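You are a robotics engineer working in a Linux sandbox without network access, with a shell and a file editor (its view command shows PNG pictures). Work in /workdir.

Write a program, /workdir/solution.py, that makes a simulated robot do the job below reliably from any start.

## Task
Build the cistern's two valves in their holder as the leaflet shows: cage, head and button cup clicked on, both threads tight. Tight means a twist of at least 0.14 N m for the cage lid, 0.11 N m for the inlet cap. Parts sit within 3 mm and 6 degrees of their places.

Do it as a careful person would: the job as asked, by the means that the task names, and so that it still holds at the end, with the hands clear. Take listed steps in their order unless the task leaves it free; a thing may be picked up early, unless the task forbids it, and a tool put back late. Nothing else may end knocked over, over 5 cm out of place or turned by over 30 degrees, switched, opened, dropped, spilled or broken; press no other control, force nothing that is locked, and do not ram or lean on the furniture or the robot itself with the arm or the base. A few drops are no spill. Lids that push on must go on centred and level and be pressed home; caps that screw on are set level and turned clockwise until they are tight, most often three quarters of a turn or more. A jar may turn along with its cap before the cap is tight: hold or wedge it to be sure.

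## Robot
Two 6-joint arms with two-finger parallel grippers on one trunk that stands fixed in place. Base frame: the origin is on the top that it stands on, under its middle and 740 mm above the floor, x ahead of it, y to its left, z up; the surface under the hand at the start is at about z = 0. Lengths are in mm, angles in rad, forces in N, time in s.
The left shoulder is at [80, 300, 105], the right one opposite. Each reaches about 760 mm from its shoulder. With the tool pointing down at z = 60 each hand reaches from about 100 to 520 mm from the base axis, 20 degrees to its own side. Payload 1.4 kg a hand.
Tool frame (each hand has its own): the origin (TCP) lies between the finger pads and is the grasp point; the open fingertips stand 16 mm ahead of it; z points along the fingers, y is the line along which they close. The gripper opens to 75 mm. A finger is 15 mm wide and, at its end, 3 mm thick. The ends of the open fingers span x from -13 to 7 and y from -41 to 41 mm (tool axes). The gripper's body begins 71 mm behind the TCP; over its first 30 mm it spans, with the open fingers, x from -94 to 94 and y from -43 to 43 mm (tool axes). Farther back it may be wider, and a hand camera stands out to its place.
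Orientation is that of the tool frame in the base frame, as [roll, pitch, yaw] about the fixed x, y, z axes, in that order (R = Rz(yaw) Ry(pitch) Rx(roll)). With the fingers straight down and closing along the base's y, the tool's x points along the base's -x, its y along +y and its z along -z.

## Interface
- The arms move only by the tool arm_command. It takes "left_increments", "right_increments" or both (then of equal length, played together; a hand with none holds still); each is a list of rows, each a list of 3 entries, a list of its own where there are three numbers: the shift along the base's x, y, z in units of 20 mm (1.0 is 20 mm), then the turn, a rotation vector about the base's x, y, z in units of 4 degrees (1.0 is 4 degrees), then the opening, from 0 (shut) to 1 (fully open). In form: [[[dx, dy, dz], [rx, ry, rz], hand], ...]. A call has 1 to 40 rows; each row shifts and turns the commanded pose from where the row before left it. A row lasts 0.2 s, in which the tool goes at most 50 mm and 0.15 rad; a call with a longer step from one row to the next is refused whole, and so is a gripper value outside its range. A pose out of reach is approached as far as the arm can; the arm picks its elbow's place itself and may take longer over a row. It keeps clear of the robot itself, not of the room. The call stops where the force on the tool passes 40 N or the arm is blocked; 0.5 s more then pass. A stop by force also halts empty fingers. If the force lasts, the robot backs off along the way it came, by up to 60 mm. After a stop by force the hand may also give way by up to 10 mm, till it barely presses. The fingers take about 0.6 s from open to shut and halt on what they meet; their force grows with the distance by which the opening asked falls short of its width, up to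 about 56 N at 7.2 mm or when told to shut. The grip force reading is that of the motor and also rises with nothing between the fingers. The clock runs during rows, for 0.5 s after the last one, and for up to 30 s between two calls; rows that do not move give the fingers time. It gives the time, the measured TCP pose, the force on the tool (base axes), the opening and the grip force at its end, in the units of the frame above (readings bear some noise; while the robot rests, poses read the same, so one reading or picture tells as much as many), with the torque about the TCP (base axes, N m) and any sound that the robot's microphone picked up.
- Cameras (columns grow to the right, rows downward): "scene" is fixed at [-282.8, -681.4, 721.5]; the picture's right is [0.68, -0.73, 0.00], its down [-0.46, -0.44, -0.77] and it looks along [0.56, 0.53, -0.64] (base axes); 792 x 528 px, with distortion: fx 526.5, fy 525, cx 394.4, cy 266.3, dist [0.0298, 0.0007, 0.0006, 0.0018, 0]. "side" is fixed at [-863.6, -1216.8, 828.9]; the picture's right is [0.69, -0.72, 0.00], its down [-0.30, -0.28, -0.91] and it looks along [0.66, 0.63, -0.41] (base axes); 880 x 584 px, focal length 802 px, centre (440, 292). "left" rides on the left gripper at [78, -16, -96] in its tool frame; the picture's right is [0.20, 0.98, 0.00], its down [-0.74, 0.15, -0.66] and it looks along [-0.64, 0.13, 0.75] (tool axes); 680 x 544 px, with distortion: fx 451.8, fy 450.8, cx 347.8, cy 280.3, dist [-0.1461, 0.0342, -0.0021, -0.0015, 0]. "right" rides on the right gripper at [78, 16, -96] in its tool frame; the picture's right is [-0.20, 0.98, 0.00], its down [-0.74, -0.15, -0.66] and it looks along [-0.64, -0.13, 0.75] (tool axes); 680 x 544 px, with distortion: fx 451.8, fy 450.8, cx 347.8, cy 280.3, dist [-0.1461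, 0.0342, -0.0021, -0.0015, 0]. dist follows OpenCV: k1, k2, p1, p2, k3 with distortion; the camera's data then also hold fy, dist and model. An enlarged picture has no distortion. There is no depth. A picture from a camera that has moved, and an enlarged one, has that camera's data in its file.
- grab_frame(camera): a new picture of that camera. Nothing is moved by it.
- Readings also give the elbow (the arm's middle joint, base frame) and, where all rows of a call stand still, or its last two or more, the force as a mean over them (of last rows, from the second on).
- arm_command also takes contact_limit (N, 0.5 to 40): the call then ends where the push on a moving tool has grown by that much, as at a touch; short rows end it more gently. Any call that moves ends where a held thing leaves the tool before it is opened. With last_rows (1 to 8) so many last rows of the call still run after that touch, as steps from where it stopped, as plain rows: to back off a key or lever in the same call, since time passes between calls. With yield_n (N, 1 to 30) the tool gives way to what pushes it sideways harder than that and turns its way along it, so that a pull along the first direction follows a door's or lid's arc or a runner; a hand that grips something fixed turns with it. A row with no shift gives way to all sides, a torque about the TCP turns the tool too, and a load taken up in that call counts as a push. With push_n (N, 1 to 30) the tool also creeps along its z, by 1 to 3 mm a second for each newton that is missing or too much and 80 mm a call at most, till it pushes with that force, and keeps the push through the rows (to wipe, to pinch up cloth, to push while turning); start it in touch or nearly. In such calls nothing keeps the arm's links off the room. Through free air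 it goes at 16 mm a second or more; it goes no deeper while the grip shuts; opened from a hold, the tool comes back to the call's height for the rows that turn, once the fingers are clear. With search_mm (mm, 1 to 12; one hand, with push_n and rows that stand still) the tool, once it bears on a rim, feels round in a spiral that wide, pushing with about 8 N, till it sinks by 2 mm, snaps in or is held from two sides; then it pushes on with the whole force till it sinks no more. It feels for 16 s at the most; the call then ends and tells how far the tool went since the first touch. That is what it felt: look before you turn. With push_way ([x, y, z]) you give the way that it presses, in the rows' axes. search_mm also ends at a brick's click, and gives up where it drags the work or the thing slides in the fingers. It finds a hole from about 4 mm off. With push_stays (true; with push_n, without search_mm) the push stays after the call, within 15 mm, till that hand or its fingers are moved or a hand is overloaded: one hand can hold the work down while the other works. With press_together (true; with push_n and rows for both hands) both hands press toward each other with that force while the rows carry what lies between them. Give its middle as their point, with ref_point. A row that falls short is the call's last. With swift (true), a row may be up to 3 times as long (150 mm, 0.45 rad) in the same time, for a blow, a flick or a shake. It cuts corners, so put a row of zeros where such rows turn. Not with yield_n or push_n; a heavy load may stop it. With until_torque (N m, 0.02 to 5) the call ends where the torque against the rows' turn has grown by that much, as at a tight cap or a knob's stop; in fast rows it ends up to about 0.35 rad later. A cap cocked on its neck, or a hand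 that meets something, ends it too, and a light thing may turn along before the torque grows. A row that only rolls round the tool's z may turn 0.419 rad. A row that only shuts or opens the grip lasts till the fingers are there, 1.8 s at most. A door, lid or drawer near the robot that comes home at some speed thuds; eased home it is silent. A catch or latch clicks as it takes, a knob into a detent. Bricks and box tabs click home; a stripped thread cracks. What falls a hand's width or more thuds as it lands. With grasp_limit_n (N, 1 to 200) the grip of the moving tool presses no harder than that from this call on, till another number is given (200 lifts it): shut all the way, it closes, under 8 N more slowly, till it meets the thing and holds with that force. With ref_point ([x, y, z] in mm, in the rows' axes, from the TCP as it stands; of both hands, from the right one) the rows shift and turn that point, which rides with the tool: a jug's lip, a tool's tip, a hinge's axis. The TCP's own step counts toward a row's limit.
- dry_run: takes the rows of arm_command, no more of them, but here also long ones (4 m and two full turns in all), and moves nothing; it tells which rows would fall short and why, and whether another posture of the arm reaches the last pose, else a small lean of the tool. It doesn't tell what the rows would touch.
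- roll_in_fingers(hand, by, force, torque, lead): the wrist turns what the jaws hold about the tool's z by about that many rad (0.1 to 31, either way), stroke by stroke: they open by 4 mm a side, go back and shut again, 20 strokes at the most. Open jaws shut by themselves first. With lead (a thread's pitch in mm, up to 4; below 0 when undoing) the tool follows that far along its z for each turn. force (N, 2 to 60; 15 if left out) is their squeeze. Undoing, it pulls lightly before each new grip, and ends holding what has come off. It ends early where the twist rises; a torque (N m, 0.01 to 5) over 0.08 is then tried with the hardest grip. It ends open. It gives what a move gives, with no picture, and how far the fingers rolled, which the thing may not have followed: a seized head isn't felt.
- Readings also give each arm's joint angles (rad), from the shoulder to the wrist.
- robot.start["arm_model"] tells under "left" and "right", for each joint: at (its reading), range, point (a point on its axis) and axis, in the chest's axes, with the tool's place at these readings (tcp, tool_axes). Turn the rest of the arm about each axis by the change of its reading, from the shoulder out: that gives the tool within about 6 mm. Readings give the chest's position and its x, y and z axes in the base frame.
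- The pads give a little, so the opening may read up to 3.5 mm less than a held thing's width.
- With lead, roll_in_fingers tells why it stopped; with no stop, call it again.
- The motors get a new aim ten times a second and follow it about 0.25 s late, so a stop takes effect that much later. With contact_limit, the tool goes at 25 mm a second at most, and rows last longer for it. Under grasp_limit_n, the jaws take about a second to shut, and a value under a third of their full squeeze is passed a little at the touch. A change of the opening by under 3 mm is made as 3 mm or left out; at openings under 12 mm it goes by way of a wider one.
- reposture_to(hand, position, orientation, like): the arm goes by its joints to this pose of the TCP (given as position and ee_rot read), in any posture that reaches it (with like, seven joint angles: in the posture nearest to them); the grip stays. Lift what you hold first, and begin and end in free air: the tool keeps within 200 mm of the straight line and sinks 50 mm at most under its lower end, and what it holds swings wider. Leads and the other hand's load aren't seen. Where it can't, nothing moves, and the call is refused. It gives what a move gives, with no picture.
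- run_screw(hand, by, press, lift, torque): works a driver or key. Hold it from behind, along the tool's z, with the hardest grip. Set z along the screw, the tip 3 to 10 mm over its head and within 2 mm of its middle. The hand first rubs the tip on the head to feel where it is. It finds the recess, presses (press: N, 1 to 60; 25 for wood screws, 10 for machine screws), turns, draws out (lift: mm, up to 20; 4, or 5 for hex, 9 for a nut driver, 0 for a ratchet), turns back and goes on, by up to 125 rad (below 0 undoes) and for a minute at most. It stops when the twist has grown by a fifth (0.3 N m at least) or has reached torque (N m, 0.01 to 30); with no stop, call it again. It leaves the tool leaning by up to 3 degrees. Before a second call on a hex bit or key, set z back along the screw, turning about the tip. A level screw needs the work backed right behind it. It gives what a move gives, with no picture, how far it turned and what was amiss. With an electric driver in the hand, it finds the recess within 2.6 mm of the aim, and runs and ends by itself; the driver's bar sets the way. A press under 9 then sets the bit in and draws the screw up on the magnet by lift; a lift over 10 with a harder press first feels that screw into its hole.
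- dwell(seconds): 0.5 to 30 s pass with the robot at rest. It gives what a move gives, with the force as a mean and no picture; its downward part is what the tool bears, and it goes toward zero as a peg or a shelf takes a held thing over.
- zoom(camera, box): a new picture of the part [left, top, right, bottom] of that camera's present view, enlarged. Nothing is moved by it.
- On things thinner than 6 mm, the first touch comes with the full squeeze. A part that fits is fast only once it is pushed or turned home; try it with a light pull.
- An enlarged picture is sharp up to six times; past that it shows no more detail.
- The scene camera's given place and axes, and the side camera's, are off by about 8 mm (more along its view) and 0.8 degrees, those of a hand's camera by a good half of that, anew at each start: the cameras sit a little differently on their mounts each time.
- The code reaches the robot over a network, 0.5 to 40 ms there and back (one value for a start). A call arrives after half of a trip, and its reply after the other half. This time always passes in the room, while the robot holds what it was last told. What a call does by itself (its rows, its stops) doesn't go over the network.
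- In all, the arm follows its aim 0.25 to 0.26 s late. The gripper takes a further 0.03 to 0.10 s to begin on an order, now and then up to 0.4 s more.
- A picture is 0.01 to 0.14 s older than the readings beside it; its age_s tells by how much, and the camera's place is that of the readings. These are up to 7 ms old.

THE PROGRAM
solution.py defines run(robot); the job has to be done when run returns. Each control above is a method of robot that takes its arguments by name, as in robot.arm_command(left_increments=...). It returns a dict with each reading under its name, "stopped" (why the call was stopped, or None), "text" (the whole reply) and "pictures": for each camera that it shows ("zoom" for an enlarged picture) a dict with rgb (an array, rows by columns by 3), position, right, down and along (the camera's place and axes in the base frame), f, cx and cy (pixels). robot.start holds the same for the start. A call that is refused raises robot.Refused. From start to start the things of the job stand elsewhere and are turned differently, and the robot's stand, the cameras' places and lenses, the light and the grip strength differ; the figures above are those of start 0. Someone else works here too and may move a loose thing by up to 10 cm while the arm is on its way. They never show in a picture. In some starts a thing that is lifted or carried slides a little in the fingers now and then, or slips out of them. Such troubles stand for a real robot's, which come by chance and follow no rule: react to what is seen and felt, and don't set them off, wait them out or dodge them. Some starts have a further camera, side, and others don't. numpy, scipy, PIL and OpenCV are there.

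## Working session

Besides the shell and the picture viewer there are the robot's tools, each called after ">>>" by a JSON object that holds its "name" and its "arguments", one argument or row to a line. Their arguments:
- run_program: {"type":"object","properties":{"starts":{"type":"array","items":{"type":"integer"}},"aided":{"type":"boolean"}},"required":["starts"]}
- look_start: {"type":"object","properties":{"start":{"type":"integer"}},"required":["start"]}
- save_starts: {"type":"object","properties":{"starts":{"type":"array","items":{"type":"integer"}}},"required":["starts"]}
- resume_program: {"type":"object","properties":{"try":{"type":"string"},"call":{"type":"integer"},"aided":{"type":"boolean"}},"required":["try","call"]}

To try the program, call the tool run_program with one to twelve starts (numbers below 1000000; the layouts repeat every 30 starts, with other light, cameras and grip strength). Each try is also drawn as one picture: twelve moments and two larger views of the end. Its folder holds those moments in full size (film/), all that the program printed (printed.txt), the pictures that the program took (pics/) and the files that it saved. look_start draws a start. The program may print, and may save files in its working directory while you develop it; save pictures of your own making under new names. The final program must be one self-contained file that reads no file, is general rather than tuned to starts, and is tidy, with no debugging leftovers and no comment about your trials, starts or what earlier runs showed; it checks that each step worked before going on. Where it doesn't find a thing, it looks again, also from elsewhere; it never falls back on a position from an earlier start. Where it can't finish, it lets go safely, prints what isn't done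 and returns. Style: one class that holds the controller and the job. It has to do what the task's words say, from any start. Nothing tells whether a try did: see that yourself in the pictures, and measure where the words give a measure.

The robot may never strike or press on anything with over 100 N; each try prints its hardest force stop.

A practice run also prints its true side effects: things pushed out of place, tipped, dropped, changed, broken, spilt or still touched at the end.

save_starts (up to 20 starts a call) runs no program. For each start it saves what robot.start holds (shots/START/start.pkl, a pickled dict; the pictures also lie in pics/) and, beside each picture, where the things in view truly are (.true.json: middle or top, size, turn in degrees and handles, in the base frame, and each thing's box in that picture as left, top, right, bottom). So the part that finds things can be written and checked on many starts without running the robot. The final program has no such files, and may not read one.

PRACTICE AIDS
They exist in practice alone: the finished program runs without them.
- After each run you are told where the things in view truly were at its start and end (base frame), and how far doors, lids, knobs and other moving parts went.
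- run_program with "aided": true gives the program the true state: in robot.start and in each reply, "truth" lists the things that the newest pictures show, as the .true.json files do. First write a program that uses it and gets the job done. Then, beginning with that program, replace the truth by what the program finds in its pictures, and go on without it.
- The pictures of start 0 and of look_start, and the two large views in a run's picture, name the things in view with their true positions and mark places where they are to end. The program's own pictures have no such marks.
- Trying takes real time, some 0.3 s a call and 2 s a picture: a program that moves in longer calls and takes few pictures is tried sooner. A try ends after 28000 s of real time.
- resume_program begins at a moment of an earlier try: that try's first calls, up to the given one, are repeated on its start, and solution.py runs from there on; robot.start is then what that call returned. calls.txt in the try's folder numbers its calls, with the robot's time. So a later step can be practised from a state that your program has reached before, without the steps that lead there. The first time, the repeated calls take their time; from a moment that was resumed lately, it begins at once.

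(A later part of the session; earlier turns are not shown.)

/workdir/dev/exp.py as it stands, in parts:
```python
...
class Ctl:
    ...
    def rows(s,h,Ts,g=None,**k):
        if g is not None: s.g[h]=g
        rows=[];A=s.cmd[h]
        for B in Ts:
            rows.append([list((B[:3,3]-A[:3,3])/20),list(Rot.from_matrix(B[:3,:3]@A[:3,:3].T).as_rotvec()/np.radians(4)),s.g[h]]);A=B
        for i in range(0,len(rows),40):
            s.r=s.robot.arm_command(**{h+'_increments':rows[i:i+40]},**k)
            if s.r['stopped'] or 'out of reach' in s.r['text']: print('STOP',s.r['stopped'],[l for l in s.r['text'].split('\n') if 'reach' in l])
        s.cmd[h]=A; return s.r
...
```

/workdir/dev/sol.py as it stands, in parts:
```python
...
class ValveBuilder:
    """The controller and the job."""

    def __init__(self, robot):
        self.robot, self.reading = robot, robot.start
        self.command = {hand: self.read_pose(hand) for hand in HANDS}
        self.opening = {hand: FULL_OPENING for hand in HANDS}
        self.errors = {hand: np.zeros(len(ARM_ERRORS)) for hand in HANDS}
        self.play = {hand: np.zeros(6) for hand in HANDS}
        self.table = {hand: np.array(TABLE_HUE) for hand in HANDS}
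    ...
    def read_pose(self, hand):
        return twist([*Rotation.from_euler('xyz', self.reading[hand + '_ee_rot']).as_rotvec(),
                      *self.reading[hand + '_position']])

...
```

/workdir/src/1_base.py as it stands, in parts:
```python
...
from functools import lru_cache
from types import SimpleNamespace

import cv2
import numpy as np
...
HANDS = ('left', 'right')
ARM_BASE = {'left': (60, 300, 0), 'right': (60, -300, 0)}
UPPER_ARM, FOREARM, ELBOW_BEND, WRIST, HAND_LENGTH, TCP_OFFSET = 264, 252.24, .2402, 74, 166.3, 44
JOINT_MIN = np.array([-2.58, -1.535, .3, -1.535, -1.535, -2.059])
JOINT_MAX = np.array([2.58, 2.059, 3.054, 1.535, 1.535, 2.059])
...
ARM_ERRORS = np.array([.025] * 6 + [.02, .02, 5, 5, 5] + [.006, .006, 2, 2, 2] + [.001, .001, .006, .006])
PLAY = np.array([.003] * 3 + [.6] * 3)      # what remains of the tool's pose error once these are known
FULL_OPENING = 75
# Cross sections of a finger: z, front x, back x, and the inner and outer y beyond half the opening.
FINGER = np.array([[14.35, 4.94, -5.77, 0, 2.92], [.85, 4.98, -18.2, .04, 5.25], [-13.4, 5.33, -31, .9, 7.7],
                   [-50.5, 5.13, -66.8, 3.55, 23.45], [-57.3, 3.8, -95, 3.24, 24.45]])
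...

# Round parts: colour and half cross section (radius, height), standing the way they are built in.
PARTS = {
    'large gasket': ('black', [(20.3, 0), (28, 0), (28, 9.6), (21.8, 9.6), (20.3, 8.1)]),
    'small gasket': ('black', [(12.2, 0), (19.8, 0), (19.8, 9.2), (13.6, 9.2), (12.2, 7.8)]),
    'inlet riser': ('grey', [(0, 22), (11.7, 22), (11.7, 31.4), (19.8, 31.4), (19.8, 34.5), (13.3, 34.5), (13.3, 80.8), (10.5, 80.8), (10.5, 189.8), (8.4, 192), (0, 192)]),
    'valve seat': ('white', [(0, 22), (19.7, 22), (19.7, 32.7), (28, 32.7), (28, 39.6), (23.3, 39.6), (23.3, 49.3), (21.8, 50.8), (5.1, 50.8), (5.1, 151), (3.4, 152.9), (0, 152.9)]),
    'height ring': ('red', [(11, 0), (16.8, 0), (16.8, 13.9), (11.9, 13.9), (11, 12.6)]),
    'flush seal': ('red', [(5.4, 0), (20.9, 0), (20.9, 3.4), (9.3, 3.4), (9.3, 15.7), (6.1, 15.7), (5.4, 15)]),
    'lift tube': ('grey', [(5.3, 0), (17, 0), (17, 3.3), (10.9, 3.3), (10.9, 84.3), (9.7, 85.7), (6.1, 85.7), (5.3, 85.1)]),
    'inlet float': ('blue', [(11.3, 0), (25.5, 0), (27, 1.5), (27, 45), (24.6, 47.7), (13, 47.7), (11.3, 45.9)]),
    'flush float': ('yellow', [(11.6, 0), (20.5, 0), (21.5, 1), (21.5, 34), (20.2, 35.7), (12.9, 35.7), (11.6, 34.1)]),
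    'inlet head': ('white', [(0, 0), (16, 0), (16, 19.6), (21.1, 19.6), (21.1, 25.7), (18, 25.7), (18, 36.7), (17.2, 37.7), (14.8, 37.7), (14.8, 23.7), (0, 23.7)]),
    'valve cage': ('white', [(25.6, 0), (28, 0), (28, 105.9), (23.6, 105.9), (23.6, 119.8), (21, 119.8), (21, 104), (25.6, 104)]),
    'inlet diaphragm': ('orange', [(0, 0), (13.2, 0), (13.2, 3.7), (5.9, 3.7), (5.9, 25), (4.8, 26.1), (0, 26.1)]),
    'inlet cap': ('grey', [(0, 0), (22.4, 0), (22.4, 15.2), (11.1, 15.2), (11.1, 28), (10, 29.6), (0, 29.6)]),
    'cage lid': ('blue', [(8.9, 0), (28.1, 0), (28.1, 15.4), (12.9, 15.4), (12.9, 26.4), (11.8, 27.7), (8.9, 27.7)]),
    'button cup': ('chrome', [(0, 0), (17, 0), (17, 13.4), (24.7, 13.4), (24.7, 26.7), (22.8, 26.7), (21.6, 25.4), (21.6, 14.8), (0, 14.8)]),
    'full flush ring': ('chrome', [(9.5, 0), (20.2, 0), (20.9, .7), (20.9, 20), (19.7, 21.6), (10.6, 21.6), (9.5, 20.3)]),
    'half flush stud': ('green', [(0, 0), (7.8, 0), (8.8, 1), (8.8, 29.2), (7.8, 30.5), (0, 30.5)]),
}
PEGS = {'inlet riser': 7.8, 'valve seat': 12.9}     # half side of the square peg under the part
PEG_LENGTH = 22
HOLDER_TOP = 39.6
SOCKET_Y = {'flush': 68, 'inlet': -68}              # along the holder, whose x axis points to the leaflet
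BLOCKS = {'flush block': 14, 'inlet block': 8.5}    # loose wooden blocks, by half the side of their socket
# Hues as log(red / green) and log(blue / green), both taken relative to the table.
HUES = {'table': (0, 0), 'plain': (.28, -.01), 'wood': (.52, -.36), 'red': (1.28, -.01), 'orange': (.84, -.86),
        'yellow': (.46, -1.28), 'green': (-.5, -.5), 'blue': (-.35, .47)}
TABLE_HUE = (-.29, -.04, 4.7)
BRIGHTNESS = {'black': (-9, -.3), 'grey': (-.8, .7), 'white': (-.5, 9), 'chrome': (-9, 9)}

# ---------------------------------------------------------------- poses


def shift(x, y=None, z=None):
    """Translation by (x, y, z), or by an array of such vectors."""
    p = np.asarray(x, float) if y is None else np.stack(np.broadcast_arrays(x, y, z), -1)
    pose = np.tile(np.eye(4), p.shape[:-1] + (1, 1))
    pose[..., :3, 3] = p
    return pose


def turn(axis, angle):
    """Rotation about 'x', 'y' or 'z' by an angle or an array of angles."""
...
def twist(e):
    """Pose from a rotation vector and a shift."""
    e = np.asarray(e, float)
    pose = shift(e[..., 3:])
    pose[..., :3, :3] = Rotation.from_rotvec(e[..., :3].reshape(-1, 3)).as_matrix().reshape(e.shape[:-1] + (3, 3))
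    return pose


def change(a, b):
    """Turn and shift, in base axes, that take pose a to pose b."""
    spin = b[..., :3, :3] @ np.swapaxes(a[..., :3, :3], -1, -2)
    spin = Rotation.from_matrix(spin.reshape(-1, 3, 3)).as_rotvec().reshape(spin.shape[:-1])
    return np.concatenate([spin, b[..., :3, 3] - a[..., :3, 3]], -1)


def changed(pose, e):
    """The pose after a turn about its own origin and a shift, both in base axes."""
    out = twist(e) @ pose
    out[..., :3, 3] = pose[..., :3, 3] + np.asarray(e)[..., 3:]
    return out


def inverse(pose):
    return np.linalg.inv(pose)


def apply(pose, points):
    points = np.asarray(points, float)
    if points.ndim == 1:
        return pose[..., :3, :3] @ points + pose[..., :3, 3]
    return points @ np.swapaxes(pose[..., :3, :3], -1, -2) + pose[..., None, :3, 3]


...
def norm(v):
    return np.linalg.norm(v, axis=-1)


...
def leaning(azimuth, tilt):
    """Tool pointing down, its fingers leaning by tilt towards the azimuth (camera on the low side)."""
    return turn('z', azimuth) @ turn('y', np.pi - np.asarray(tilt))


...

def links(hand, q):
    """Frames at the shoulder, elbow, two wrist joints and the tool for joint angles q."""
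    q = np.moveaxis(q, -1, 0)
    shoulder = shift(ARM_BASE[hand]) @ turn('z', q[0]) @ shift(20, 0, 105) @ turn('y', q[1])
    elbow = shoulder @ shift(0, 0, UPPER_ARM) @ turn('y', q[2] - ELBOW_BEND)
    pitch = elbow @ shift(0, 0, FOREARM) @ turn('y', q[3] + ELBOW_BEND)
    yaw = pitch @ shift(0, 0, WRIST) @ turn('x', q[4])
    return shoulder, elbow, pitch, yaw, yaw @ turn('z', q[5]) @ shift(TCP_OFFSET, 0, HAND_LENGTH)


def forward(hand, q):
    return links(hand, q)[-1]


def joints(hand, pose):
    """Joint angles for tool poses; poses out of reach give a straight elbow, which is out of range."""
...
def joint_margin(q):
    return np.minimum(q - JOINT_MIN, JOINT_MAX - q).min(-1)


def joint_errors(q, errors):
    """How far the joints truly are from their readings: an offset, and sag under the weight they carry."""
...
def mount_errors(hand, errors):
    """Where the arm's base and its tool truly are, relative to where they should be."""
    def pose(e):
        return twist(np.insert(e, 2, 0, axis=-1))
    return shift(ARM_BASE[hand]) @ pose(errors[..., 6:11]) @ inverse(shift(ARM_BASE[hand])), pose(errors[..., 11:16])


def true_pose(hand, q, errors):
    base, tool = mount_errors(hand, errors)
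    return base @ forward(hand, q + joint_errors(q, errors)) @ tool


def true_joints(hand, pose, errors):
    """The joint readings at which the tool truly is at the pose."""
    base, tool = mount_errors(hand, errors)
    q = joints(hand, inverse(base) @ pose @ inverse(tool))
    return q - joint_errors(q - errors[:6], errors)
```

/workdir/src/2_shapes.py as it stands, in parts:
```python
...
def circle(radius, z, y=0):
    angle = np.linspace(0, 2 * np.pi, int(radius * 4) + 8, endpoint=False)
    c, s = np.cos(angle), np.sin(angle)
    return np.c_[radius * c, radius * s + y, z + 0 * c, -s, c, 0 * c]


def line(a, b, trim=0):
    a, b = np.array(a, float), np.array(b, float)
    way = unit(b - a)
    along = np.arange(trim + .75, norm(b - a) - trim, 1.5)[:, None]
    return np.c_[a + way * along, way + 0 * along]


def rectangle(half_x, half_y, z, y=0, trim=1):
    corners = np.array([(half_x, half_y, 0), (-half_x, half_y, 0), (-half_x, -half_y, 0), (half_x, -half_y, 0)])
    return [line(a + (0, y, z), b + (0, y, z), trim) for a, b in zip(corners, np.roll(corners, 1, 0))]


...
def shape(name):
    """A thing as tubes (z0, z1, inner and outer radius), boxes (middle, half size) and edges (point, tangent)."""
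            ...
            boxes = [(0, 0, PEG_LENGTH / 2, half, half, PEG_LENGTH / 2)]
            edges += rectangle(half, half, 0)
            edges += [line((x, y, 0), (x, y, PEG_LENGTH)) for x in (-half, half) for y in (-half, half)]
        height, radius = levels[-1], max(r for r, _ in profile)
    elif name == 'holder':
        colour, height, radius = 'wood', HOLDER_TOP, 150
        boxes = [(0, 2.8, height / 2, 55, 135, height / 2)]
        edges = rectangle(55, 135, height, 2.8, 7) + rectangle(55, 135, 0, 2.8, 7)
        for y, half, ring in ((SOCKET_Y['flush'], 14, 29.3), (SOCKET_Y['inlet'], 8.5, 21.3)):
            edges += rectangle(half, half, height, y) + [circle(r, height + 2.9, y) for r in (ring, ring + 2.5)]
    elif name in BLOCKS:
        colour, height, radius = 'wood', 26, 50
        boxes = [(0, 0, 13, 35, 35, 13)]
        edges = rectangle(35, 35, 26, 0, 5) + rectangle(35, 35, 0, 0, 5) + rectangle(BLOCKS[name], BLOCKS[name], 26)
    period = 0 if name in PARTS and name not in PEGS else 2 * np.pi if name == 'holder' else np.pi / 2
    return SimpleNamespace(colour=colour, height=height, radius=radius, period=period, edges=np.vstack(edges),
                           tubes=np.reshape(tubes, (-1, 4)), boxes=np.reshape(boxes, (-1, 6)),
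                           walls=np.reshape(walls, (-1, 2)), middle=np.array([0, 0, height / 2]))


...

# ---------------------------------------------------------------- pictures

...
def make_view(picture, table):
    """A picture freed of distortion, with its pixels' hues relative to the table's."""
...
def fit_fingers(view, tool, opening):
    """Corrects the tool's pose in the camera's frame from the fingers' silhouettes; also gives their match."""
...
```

View /workdir/pics/m1.png

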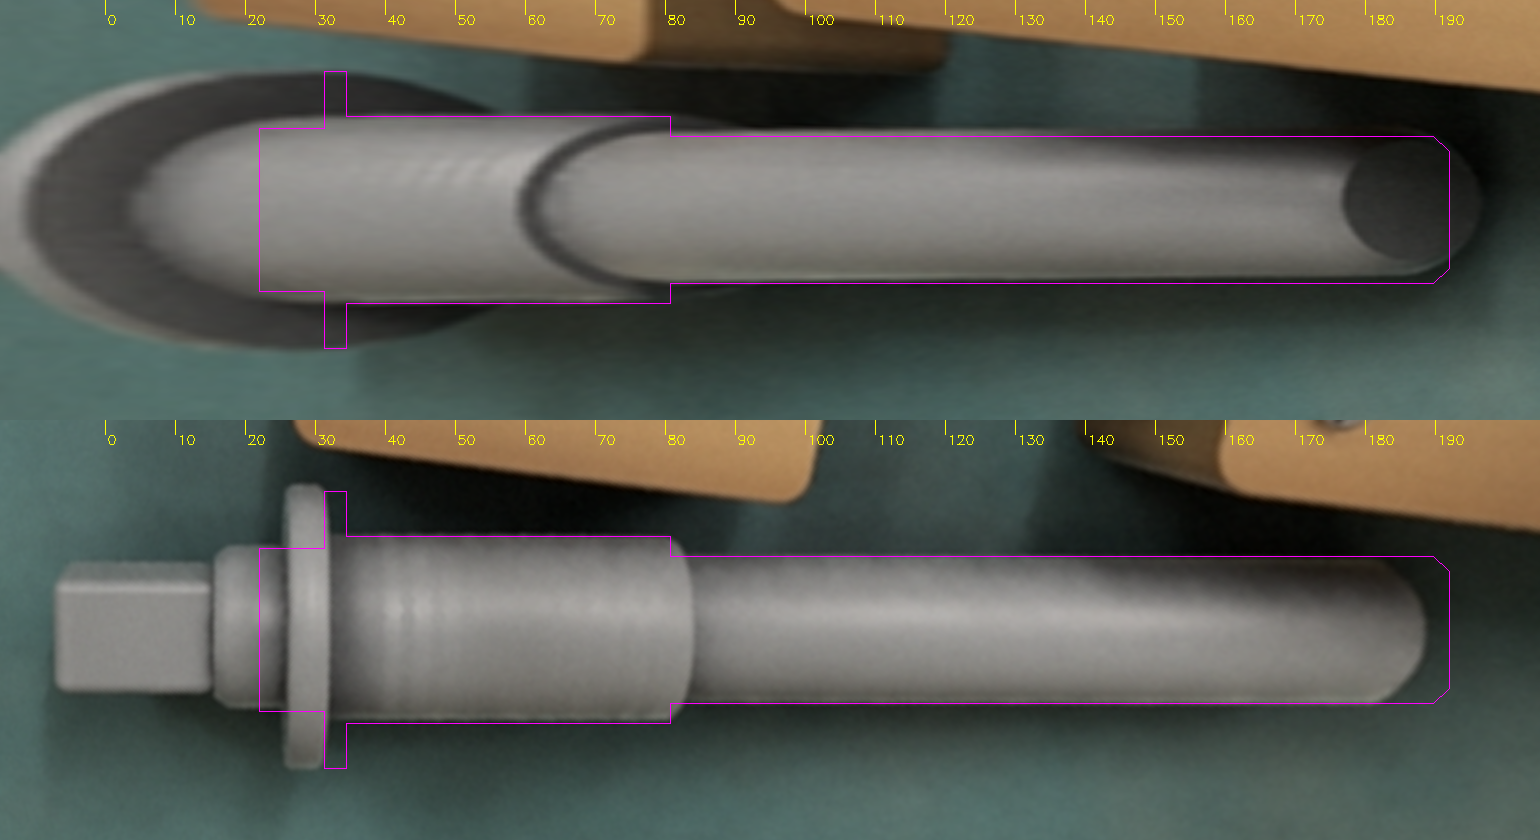

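```bash
cd /workdir/src; python - <<'E'
s=open('1_base.py').read()
a=s.index("# Round parts: colour"); b=s.index("# Hues as log")
s=s[:a]+'''# Round parts: colour and half cross section (radius, height), standing the way they are built in.
PARTS = {
    'large gasket': ('black', [(20.6, 0), (28, 0), (28, 9.4), (27.2, 10.2), (21.6, 10.2), (20.6, 9.1)]),
    'small gasket': ('black', [(12.1, 0), (19.9, 0), (19.9, 8.8), (19.1, 9.6), (13.3, 9.6), (12.1, 8.4)]),
    'inlet riser': ('grey', [(0, 22), (11.7, 22), (11.7, 32), (20, 32), (20, 37.8), (13.3, 37.8), (13.3, 87.2),
                             (10.5, 87.2), (10.5, 189.8), (8.4, 192), (0, 192)]),
    'valve seat': ('white', [(0, 22), (19.7, 22), (19.7, 32.8), (28, 32.8), (28, 39.7), (23.3, 39.7), (23.3, 49.3),
                             (21.9, 50.7), (5.1, 50.7), (5.1, 151), (3.4, 152.9), (0, 152.9)]),
    'height ring': ('red', [(11, 0), (16.8, 0), (16.8, 13.9), (11.9, 13.9), (11, 12.6)]),
    'flush seal': ('red', [(5.4, 0), (20.9, 0), (20.9, 3.4), (9.3, 3.4), (9.3, 15.7), (6.1, 15.7), (5.4, 15)]),
    'lift tube': ('grey', [(5.3, 0), (17, 0), (17, 3.3), (10.9, 3.3), (10.9, 84.3), (9.7, 85.7), (6.1, 85.7),
                           (5.3, 85.1)]),
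    'inlet float': ('blue', [(11.3, 0), (25.5, 0), (27, 1.5), (27, 45), (24.6, 47.7), (13, 47.7), (11.3, 45.9)]),
    'flush float': ('yellow', [(11.6, 0), (20.5, 0), (21.5, 1), (21.5, 34), (20.2, 35.7), (12.9, 35.7), (11.6, 34.1)]),
    'inlet head': ('white', [(0, 0), (16, 0), (16, 19.6), (21.1, 19.6), (21.1, 25.7), (18, 25.7), (18, 36.7),
                             (17.2, 37.7), (14.8, 37.7), (14.8, 23.7), (0, 23.7)]),
    'valve cage': ('white', [(25.6, 0), (28, 0), (28, 105.9), (23.6, 105.9), (23.6, 119.8), (21, 119.8), (21, 104),
                             (25.6, 104)]),
    'inlet diaphragm': ('orange', [(0, 0), (13.2, 0), (13.2, 3.8), (5.9, 3.8), (5.9, 25), (4.8, 26.1), (0, 26.1)]),
    'inlet cap': ('grey', [(0, 0), (22.4, 0), (22.4, 15.1), (11.2, 15.1), (11.2, 28), (10, 29.7), (0, 29.7)]),
    'cage lid': ('blue', [(8.9, 0), (28.1, 0), (28.1, 15.4), (12.9, 15.4), (12.9, 26.4), (11.8, 27.7), (8.9, 27.7)]),
    'button cup': ('chrome', [(0, 0), (17, 0), (17, 13.4), (24.7, 13.4), (24.7, 26.7), (22.8, 26.7), (21.6, 25.4),
                              (21.6, 14.8), (0, 14.8)]),
    'full flush ring': ('chrome', [(9.5, 0), (20.2, 0), (20.9, .7), (20.9, 20), (19.7, 21.6), (10.6, 21.6),
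                                   (9.5, 20.3)]),
    'half flush stud': ('green', [(0, 0), (7.8, 0), (8.7, .9), (8.7, 29.2), (7.8, 30.4), (0, 30.4)]),
}
PEGS = {'inlet riser': 7.8, 'valve seat': 12.9}     # half side of the square peg under the part
PEG_LENGTH = 22
HOLDER_TOP = 39.6
FLUSH, INLET = 68, -68                              # the sockets along the holder, whose x axis points to the leaflet
BLOCKS = {'flush block': (14, 218), 'inlet block': (8.5, -213)}     # half side of the socket, y beside the holder
LEAFLET_WIDTH, LEAFLET_HEIGHT, LEAFLET_LEAN = 425, 305, .54


class Step(NamedTuple):
    on: str             # what the part goes on
    seat: float         # the height of its foot there, once it is home
    entry: float        # the height at which the two first meet
    joint: str
    holds: tuple        # the heights at which the fingers may take it
    force: float        # their squeeze
    y: float = 0


# The leaflet's steps in their order.
STEPS = {
    'large gasket': Step('holder', HOLDER_TOP, 42.5, 'laid', (9, 7.5), 5, FLUSH),
    'small gasket': Step('holder', HOLDER_TOP, 42.5, 'laid', (9, 7.5), 5, INLET),
    'inlet riser': Step('holder', 17.6, 49.6, 'peg', (70, 100, 120, 140, 160), 40, INLET),
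    'valve seat': Step('holder', 17.6, 50, 'peg', (100, 85, 115, 70, 130), 40, FLUSH),
    'height ring': Step('inlet riser', 87.2, 192, 'slid', (8,), 20),
    'flush seal': Step('valve seat', 50.7, 152.9, 'slid', (11,), 20),
    'lift tube': Step('valve seat', 66.4, 152.9, 'slid', (45, 60, 72), 25),
    'inlet float': Step('inlet riser', 101.1, 192, 'slid', (28, 38), 20),
    'flush float': Step('lift tube', 3.3, 86.5, 'slid', (20, 28), 20),
    'inlet head': Step('inlet riser', 172, 192, 'click', (32.7, 21), 45),
    'valve cage': Step('valve seat', 39.7, 152.9, 'click', (75, 90, 60), 45),
    'inlet diaphragm': Step('inlet head', 23.7, 37.7, 'laid', (21,), 12),
    'inlet cap': Step('inlet head', 25.7, 49.8, 'thread', (8, 22.2), 20),
    'cage lid': Step('valve cage', 105.9, 119.8, 'thread', (8, 22.4), 20),
    'button cup': Step('cage lid', 15.4, 27.7, 'click', (19,), 45),
    'full flush ring': Step('button cup', 14.8, 26.7, 'laid', (19, 11), 20),
    'half flush stud': Step('full flush ring', 0, 21.6, 'laid', (28, 16), 15),
}

'''+s[b:]
s=s.replace("from types import SimpleNamespace\n","from types import SimpleNamespace\nfrom typing import NamedTuple\n")
open('1_base.py','w').write(s)

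s=open('2_shapes.py').read()
s=s.replace("((SOCKET_Y['flush'], 14, 29.3), (SOCKET_Y['inlet'], 8.5, 21.3))","((FLUSH, 14, 29.3), (INLET, 8.5, 21.3))")
s=s.replace("""        edges = rectangle(35, 35, 26, 0, 5) + rectangle(35, 35, 0, 0, 5) + rectangle(BLOCKS[name], BLOCKS[name], 26)
""","""        edges = rectangle(35, 35, 26, 0, 5) + rectangle(35, 35, 0, 0, 5) + rectangle(*[BLOCKS[name][0]] * 2, 26)
    else:
        colour, height, radius = 'white', LEAFLET_HEIGHT, LEAFLET_WIDTH / 2
        boxes = [(5, 0, height / 2, 5, radius, height / 2)]
        edges = [line((0, -radius, z), (0, radius, z)) for z in (0, height)]
""")
open('2_shapes.py','w').write(s)
E
cat > 3_more.py <<'E'
def quality(fit):
    """How well a fit matches, from 0 to 1."""
    colour = fit.filled * (1 - .6 * fit.spilled)
    return (.6 * fit.rim + .4 * fit.creases) * min(1, .3 + colour) * min(1, .5 + fit.share) * min(1, 1.3 - .1 * fit.strain)


# ---------------------------------------------------------------- room to move

@lru_cache(None)
def hand_spheres(hand, opening):
    """Spheres that cover a gripper: middle (tool frame), radius, and how many times the fingertips' room they need."""
    spheres = []
    for z in (13, 8.5, 3, -4, -12, -22, -34, -47):
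        front, back, inner, outer = (np.interp(-z, -FINGER[:, 0], FINGER[:, k]) for k in range(1, 5))
        radius = (outer - inner) / 2
        spheres += [(x, side * (opening / 2 + inner + radius), z, radius + .2, 1 - min(z, 0) / 25) for side in (-1, 1)
                    for x in np.linspace(back + radius, front - radius, int((front - back) / (2 * radius + 2.5)) + 2)]
    spheres += [(-82, side * (opening / 2 + 14), -56, 13, 3) for side in (-1, 1)]
    spheres += [(x, y, -79, 20, 3) for x in (-80, -57, -34, -12) for y in (-30, -10, 10, 30)]
    side = 16 if hand == 'right' else -16
    spheres += [(x, side, -112 + (x + 15) / 6, 12, 3) for x in (10, 30, 50)] + [(80, side, -99, 20, 3)]
    return np.array(spheres + [(-TCP_OFFSET, 0, z, 33, 4) for z in (-105, -135)])


# The same for the frames at the shoulder, the elbow and the wrist's first joint.
ARM_SPHERES = [np.array([(0, 0, z, 45, 5) for z in (130, 175, 220, 264)]),
               np.array([(-58 * (1 - u), 0, 14 + 238 * u, 42, 5) for u in np.linspace(0, 1, 7)]),
               np.array([(0, 0, 35, 42, 5), (0, 0, WRIST, 42, 5), (-52, 0, WRIST, 38, 5)])]


@lru_cache(None)
def drums(name):
    """A round part as a few full cylinders: bottom, top and radius."""
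    rows = [[0, PEG_LENGTH, PEGS[name] * 1.41]] if name in PEGS else []
    for bottom, top, _, radius in shape(name).tubes:
        if rows and abs(radius - rows[-1][2]) < 2.5:
            rows[-1][1:] = top, max(radius, rows[-1][2])
        else:
            rows.append([bottom, top, radius])
    return rows


@lru_cache(None)
def part_spheres(name):
    spheres = []
    for bottom, top, radius in drums(name):
        size = min(radius, max((top - bottom) / 2, 7), 14)
        ring = circle(radius - size, 0)[:, :2] if radius > size + 2 else np.zeros((1, 2))
        levels = np.linspace(bottom + size, top - size, int((top - bottom) / size)) if top - bottom > 2.2 * size else [
            (bottom + top) / 2]
        spheres += [(*p, z, size * 1.15, 1) for p in ring[::len(ring) // 8 + 1] for z in levels]
    return np.array(spheres)


def solid(pose, half_x, half_y, bottom, top, radius=0):
    """A box along the pose's z axis, grown sideways by a radius; with no width it is a cylinder."""
    return pose @ shift(0, 0, (bottom + top) / 2), (half_x, half_y, (top - bottom) / 2, radius)


def solids_of(name, pose):
    if name in PARTS:
        return [solid(pose, 0, 0, *drum) for drum in drums(name)]
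    return [solid(pose @ shift(x, y, 0), half_x, half_y, z - half_z, z + half_z)
            for x, y, z, half_x, half_y, half_z in shape(name).boxes]


# The arms' feet and the pole between them.
STAND = [solid(shift(-5, 0, 0), 0, 0, 0, 110, 55), solid(shift(-5, 0, 60) @ turn('y', -.32), 0, 0, 0, 600, 32),
         solid(shift(-100, 0, 0), 0, 0, 560, 760, 110), solid(shift(-400, 0, 0), 150, 1200, 0, 900),
         *[solid(shift(base), *size) for base in ARM_BASE.values() for size in ((0, 0, 0, 150, 48), (36, 102, 0, 5))]]


def pack(solids):
    poses, sizes = (np.array(column, np.float32) for column in zip(*solids))
    return poses[:, :3, 3], poses[:, :3, :3], sizes, np.hypot(norm(sizes[:, :2]) + sizes[:, 3], sizes[:, 2])


def sphere_gaps(centres, radii, room, horizon=35):
    """For each sphere, its distance from the table or the nearest of the packed solids, up to the horizon."""
    middles, axes, sizes, reach = room
    flat, radii = centres.reshape(-1, 3).astype(np.float32), np.broadcast_to(radii, centres.shape[:-1]).ravel()
    squared = (flat ** 2).sum(1)[:, None] - 2 * flat @ middles.T + (middles ** 2).sum(1)
    i, j = np.nonzero(squared < (reach + np.float32(radii + horizon)[:, None]) ** 2)
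    x, y, z = (abs(np.einsum('nk,nkl->nl', flat[i] - middles[j], axes[j])) - sizes[j, :3]).T

    def combined(a, b):
        return np.hypot(np.maximum(a, 0), np.maximum(b, 0)) + np.minimum(np.maximum(a, b), 0)

    distance = flat[:, 2].copy()
    np.minimum.at(distance, i, combined(combined(x, y) - sizes[j, 3], z))
    return np.minimum(distance - radii, horizon).reshape(centres.shape[:-1])


def travel_distance(a, b):
    """About how far, in mm, the hand's farthest corner goes between two postures."""
    return norm((a - b) * (450, 450, 400, 270, 200, 130))


def find_path(gap, start, goal, margin, rng):
    """Postures from start to goal whose straight links keep the margin, or less near cramped ends; None if none is
    found. Two trees grow towards each other, and the path is then shortened."""
    ends = gap(np.array([start, goal])) - 1

    def reach(a, b):
        qs = np.linspace(a, b, int(travel_distance(a, b) / 12) + 2)
        near = [end + .12 * travel_distance(qs, q) for end, q in zip(ends, (start, goal))]
        blocked = np.flatnonzero(gap(qs) < np.minimum(np.minimum(*near), margin))
        return (qs[max(blocked[0] - 2, 0)], False) if len(blocked) else (b, True)

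    def grow(tree, target):
        branch = min(tree, key=lambda path: travel_distance(path[-1], target))
        tip, arrived = reach(branch[-1], target)
        if arrived or travel_distance(tip, branch[-1]) > 15:
            tree.append(branch + [tip])
        return tree[-1], arrived

    if reach(start, goal)[1]:
        return [start, goal]
    trees = [[start]], [[goal]]
    for i in range(300):
        target = start + rng.uniform() * (goal - start) + rng.normal(size=6) * min(.25 + i / 100, .9)
        own, _ = grow(trees[i % 2], np.clip(target, JOINT_MIN + .08, JOINT_MAX - .08))
        other, met = grow(trees[1 - i % 2], own[-1])
        if met:
            path = (own + other[-2::-1])[::-1 if i % 2 else 1]
            break
    else:
        return None
    for _ in range(12):
        i, j = sorted(rng.choice(len(path) - 1, 2, replace=False))
        a, b = (path[k] + rng.uniform() * (path[k + 1] - path[k]) for k in (i, j))
        if reach(a, b)[1]:
            path[i + 1:j + 1] = [a, b]
    short = [0]
    while short[-1] < len(path) - 1:
        short.append(next(k for k in range(len(path) - 1, short[-1], -1)
                          if k == short[-1] + 1 or reach(path[short[-1]], path[k])[1]))
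    return [path[k] for k in short]


# ---------------------------------------------------------------- ways to hold a part

SPINS = np.radians(np.arange(0, 360, 15))


def width_at(name, height):
    return 2 * next(outer for bottom, top, _, outer in shape(name).tubes if bottom <= height < top)


def pad_point(name):
    """Where a part's axis passes between the fingers: low parts are taken with the very tips."""
    return np.array((-2, 0, 4) if shape(name).height > 35.5 and name != 'inlet head' else (1, 0, 10))


@lru_cache(None)
def grasps(name):
    """The kinds of hold on a part: the tool's poses in its frame for all spins about its axis, and a cost for each."""
    kinds = []
    for rank, height in enumerate(STEPS[name].holds):
        for tilt in np.radians([-120, -105, -90, -75, -60, -45, -30, -15, 0, 15, 25, 35, 45, 55, 65, 75, 90, 105, 120]):
            tools = turn('z', SPINS) @ shift(0, 0, height) @ leaning(0, tilt) @ shift(-pad_point(name))
            kinds.append(SimpleNamespace(tools=tools, width=width_at(name, height),
                                         cost=.3 * rank + .6 * (abs(tilt) - .55) ** 2 + .8 * (tilt < 0)))
    return kinds


E

```

```text
(no output)
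```

```bash
cd /workdir/src; python - <<'E'
s=open('3_more.py').read()
a=s.index("@lru_cache(None)\ndef hand_spheres"); b=s.index("@lru_cache(None)\ndef drums")
s=s[:a]+'''@lru_cache(None)
def hand_spheres(hand):
    """Spheres that cover a shut gripper: middle (tool frame), radius, how many times the fingertips' room they need,
    and their share of the opening."""
    spheres = [(-82, side * 14, -56, 13, 3, side / 2) for side in (-1, 1)]
    for z in (13, 8.5, 3, -4, -12, -22, -34, -47):
        front, back, inner, outer = (np.interp(-z, -FINGER[:, 0], FINGER[:, k]) for k in range(1, 5))
        radius = (outer - inner) / 2
        spheres += [(x, side * (inner + radius), z, radius + .2, 1 - min(z, 0) / 25, side / 2) for side in (-1, 1)
                    for x in np.linspace(back + radius, front - radius, int((front - back) / (2 * radius + 2.5)) + 2)]
    spheres += [(x, y, -79, 20, 3, 0) for x in (-80, -57, -34, -12) for y in (-30, -10, 10, 30)]
    side = 16 if hand == 'right' else -16
    spheres += [(x, side, -112 + (x + 15) / 6, 12, 3, 0) for x in (10, 30, 50)] + [(80, side, -99, 20, 3, 0)]
    return np.array(spheres + [(-TCP_OFFSET, 0, z, 33, 4, 0) for z in (-105, -135)])


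# The same for the frames at the shoulder, the elbow and the wrist's first joint.
ARM_SPHERES = [np.array([(0, 0, z, 45, 5, 0) for z in (130, 175, 220, 264)]),
               np.array([(-58 * (1 - u), 0, 14 + 238 * u, 42, 5, 0) for u in np.linspace(0, 1, 7)]),
               np.array([(0, 0, 35, 42, 5, 0), (0, 0, WRIST, 42, 5, 0), (-52, 0, WRIST, 38, 5, 0)])]


'''+s[b:]
s=s.replace("size * 1.15, 1) for p","size * 1.15, 1, 0) for p")
s=s.replace('''    """About how far, in mm, the hand's farthest corner goes between two postures."""
    return norm((a - b) * (450, 450, 400, 270, 200, 130))''','''    """About how far, in mm, the hand's farthest corner goes between two postures (joints, and perhaps opening)."""
    return norm((a - b) * (450, 450, 400, 270, 200, 130, .5)[:np.shape(a)[-1]])''')
s=s.replace('''        target = start + rng.uniform() * (goal - start) + rng.normal(size=6) * min(.25 + i / 100, .9)
        own, _ = grow(trees[i % 2], np.clip(target, JOINT_MIN + .08, JOINT_MAX - .08))
''','''        target = start + rng.uniform() * (goal - start)
        target[:6] = np.clip(rng.normal(target[:6], min(.25 + i / 100, .9)), JOINT_MIN + .08, JOINT_MAX - .08)
        own, _ = grow(trees[i % 2], target)
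''')
s=s.replace('''    kinds = []
    for rank''','''    kinds = []
    for rank''').replace('''            kinds.append(SimpleNamespace(tools=tools, width=width_at(name, height),
                                         cost=.3 * rank + .6 * (abs(tilt) - .55) ** 2 + .8 * (tilt < 0)))
    return kinds
''','''            kinds.append((tools, [width_at(name, height)], .3 * rank + .6 * (abs(tilt) - .55) ** 2 + .8 * (tilt < 0)))
    return SimpleNamespace(**dict(zip(('tools', 'width', 'cost'), map(np.array, zip(*kinds)))))
''')
open('3_more.py','w').write(s)

s=open('1_base.py').read()
s=s.replace('''def true_pose(hand, q, errors):
    base, tool = mount_errors(hand, errors)
    return base @ forward(hand, q + joint_errors(q, errors)) @ tool
''','''def true_links(hand, q, errors):
    base, tool = mount_errors(hand, errors)
    *frames, last = links(hand, q + joint_errors(q, errors))
    return [base @ frame for frame in (*frames, last @ tool)]


def true_pose(hand, q, errors):
    return true_links(hand, q, errors)[-1]


def joint_twists(hand, q):
    """How the tool turns and shifts with each joint (6 x 6, a joint to a row)."""
    return change(forward(hand, q)[None], forward(hand, q + 1e-4 * np.eye(6))) / 1e-4
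''')
s=s.replace("FULL_OPENING = 75\n","STIFFNESS = np.array([110, 110, 110, 20, 20, 20])   # of the joints, N m / rad\nFULL_OPENING = 75\n")
open('1_base.py','w').write(s)
E
cat > 4_core.py <<'E'
class Setback(Exception):
    """Something went otherwise than planned; the step can be tried again."""


class ValveBuilder:
    """The controller and the job."""

    def __init__(self, robot):
        self.robot, self.reading = robot, dict(robot.start)
        self.rng = np.random.default_rng(0)
        self.aim = {hand: self.posture(hand) for hand in HANDS}         # the joint angles last asked for
        self.lead = {hand: np.zeros(6) for hand in HANDS}               # by how much they must pass those wanted
        self.opening = {hand: FULL_OPENING for hand in HANDS}
        self.errors = {hand: np.zeros(len(ARM_ERRORS)) for hand in HANDS}
        self.play = {hand: np.zeros(6) for hand in HANDS}
        self.table = {hand: np.array(TABLE_HUE) for hand in HANDS}
        self.watching = {hand: None for hand in HANDS}                  # the shot of a hand that watches the holder
        self.held = None
        self.shots, self.things, self.sightings, self.glimpses = [], [], [], []
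        self.known, self.last_seen, self.built, self.leaflet = {}, {}, [], None
        self.stated_mount, self.mount, self.viewpoints = {}, {}, {}
        for hand in HANDS:
            view = make_view(robot.start['pictures'][hand], self.table[hand])
            self.stated_mount[hand] = inverse(view.pose) @ self.read_pose(hand)
            self.mount[hand], _ = fit_fingers(view, self.stated_mount[hand], self.width(hand))
            self.viewpoints[hand] = self.sample_viewpoints(hand)

    # ------------------------------------------------------------ moving

    def call(self, control, **arguments):
        reply = getattr(self.robot, control)(**arguments)
        self.reading.update(reply)
        return reply

    def read_pose(self, hand):
        return twist([*Rotation.from_euler('xyz', self.reading[hand + '_ee_rot']).as_rotvec(),
                      *self.reading[hand + '_position']])

    def posture(self, hand):
        return joints(hand, self.read_pose(hand))

    def width(self, hand):
        return self.reading[hand + '_width']

    def load(self, hand):
        return self.held if self.held and self.held.hand == hand else None

    def tool(self, hand):
        """Where the tool truly is."""
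        return changed(true_pose(hand, self.posture(hand), self.errors[hand]), self.play[hand])

    def posture_for(self, hand, pose):
        return true_joints(hand, changed(pose, -self.play[hand]), self.errors[hand])

    def send(self, hand, aims, pace=1., openings=None, **options):
        """Takes the joints' aims through the given ones, in rows that are short enough."""
        rows, self.watching[hand] = [], None
        for aim, opening in zip(aims, [self.opening[hand]] * len(aims) if openings is None else openings):
            poses = forward(hand, np.linspace(self.aim[hand], aim, 11))
            steps = change(poses[:-1], poses[1:])
            count = int(10 * max(norm(steps[:, 3:]).max() / 36, norm(steps[:, :3]).max() / .13) / pace) + 1
            poses = forward(hand, np.linspace(self.aim[hand], aim, count + 1))
            widths = opening + np.fix(np.linspace(self.opening[hand] - opening, 0, count + 1)[1:] / 10) * 10
            rows += [[(step[3:] / 20).tolist(), (np.degrees(step[:3]) / 4).tolist(), float(width / FULL_OPENING)]
                     for step, width in zip(change(poses[:-1], poses[1:]), widths)]
            self.aim[hand], self.opening[hand] = aim, opening
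        for i in range(0, len(rows), 40):
            reply = self.call('arm_command', **{hand + '_increments': rows[i:i + 40]}, **options)
            if reply['stopped']:
                self.aim[hand], self.lead[hand] = self.posture(hand), np.zeros(6)
                raise Setback(reply['stopped'])

    def glide(self, hand, pose, pace=.4):
        """Moves the tool in a straight line."""
        start = self.tool(hand)
        way = change(start, pose)
        count = int(max(norm(way[3:]) / 34, norm(way[:3]) / .12) / pace) + 1
        postures = self.posture_for(hand, changed(start, way * np.linspace(0, 1, count + 1)[1:, None]))
        if joint_margin(postures).min() < .01:
            raise Setback('a straight move is out of reach')
        self.send(hand, postures + self.lead[hand])

    def settle(self, hand, pose, within=1., point=(0, 0, 0)):
        """Corrects the aim until the tool, judged at that point of it, rests close enough to the pose."""
        goal = self.posture_for(hand, pose)
        for _ in range(7):
            off = change(self.tool(hand) @ shift(point), pose @ shift(point))
            if norm(off[3:] * (1, 1, .6)) < within and norm(off[:3]) < .015:
                break
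            self.lead[hand] = np.clip(self.aim[hand] - goal + .8 * (goal - self.posture(hand)), -.03, .03)
            self.send(hand, [goal + self.lead[hand]])

    def set_opening(self, hand, opening, **options):
        self.opening[hand] = opening
        self.send(hand, [self.aim[hand]] * 2, **options)

    def spheres(self, hand, q, opening, load=None):
        """The middles of the spheres that cover an arm and its load, the table of them, and the arm's frames."""
        frames, own = true_links(hand, q, self.errors[hand]), hand_spheres(hand)
        if load:
            part = part_spheres(load.name)
            own = np.r_[own, np.c_[apply(load.grip, part[:, :3]), part[:, 3:]]]
        middles = [apply(frames[-1], own[:, :3] + np.multiply.outer(opening, own[:, 5:] * (0, 1, 0)))]
        middles += [apply(frame, arm[:, :3]) for frame, arm in zip(frames, ARM_SPHERES)]
        return np.concatenate(middles, -2), np.vstack([own, *ARM_SPHERES]), frames

    def gap(self, hand, q, opening, room, load=None, weighted=False):
        """The room that the arm has in each posture; if weighted, relative to what each of its parts needs."""
        middles, table, (shoulder, _, _, wrist, _) = self.spheres(hand, q, opening, load)
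        gaps = sphere_gaps(middles, table[:, 3], room)
        own = slice(len(table) - sum(map(len, ARM_SPHERES)))
        near = apply(inverse(shoulder), middles[:, own])
        near[..., 2] -= np.clip(near[..., 2], 0, UPPER_ARM)
        gaps[:, own] = np.minimum(gaps[:, own], norm(near) - table[own, 3] - 45)
        ahead = ((wrist[:, :2, 3] - ARM_BASE[hand][:2]) * np.c_[np.cos(q[:, 0]), np.sin(q[:, 0])]).sum(1)
        return np.minimum((gaps / table[:, 4] if weighted else gaps).min(1), ahead - 40)

    def arm_solids(self, hand, q):
        shoulder, elbow, pitch, _, tool = true_links(hand, q, self.errors[hand])
        return [solid(shoulder, 0, 0, 0, 330, 58), solid(elbow @ shift(-28, 0, 0), 28, 0, -55, 300, 52),
                solid(pitch @ shift(-25, 0, 0), 25, 0, 0, 125, 52), solid(tool, 80, 40, -180, -45, 30),
                solid(tool @ shift(-25, 0, 0), 30, 45, -45, 25, 15)]

    def scenery(self, skip=()):
        """Everything that a hand must keep off, as solids, but for the other arm."""
        solids = STAND + [s for t in self.known.values() if t.name not in skip for s in solids_of(t.name, t.pose)]
        if 'holder' not in self.known:
            return solids + [solid(shift(670, 0, 0), 200, 1200, 0, 900)]
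        holder = self.known['holder'].pose
        solids += [solid(holder @ shift(600, 0, 0), 200, 1500, 0, 900), solid(holder @ shift(0, 900, 0), 900, 200, 0, 320)]
        if self.leaflet:
            front = holder @ self.leaflet.place @ turn('y', LEAFLET_LEAN)
            return solids + [solid(front @ shift(70, 0, 0), 74, LEAFLET_WIDTH / 2 + 10, -80, LEAFLET_HEIGHT + 10)]
        return solids + [solid(holder @ shift(100, 0, 0) @ turn('y', LEAFLET_LEAN) @ shift(100, 0, 0), 100, 320, -80, 320)]

    def room(self, hand, extra=()):
        other = other_hand(hand)
        return pack(self.scenery() + self.arm_solids(other, self.posture(other)) + list(extra))

    def travel(self, hand, goal, opening=None, extra=()):
        """Moves the arm to a posture on a path that keeps off everything known."""
        room, load = self.room(hand, extra), self.load(hand)
        start = np.r_[self.posture(hand), self.width(hand)]
        goal = np.r_[goal, start[6] if opening is None else opening]

        def gap(q):
            return self.gap(hand, q[:, :6], q[:, 6], room, load)

        if gap(goal[None])[0] < 0:
            raise Setback('the place to go to is taken')
        path = find_path(gap, start, goal, 20, self.rng) or find_path(gap, start, goal, 10, self.rng)
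        if not path:
            raise Setback('there is no free path')
        path = np.repeat(path[1:], 2, 0)
        self.play[hand], self.lead[hand] = np.zeros(6), self.lead[hand] / 2
        self.send(hand, path[:, :6] + self.lead[hand], .8 if load else 1, None if opening is None else path[:, 6])

E
python - <<'E'
s=open('/workdir/src/1_base.py').read()
s=s.replace('''def links(hand, q):''','''def other_hand(hand):
    return HANDS[1 - HANDS.index(hand)]


def links(hand, q):''')
open('/workdir/src/1_base.py','w').write(s)
E
```

```text
(no output)
```

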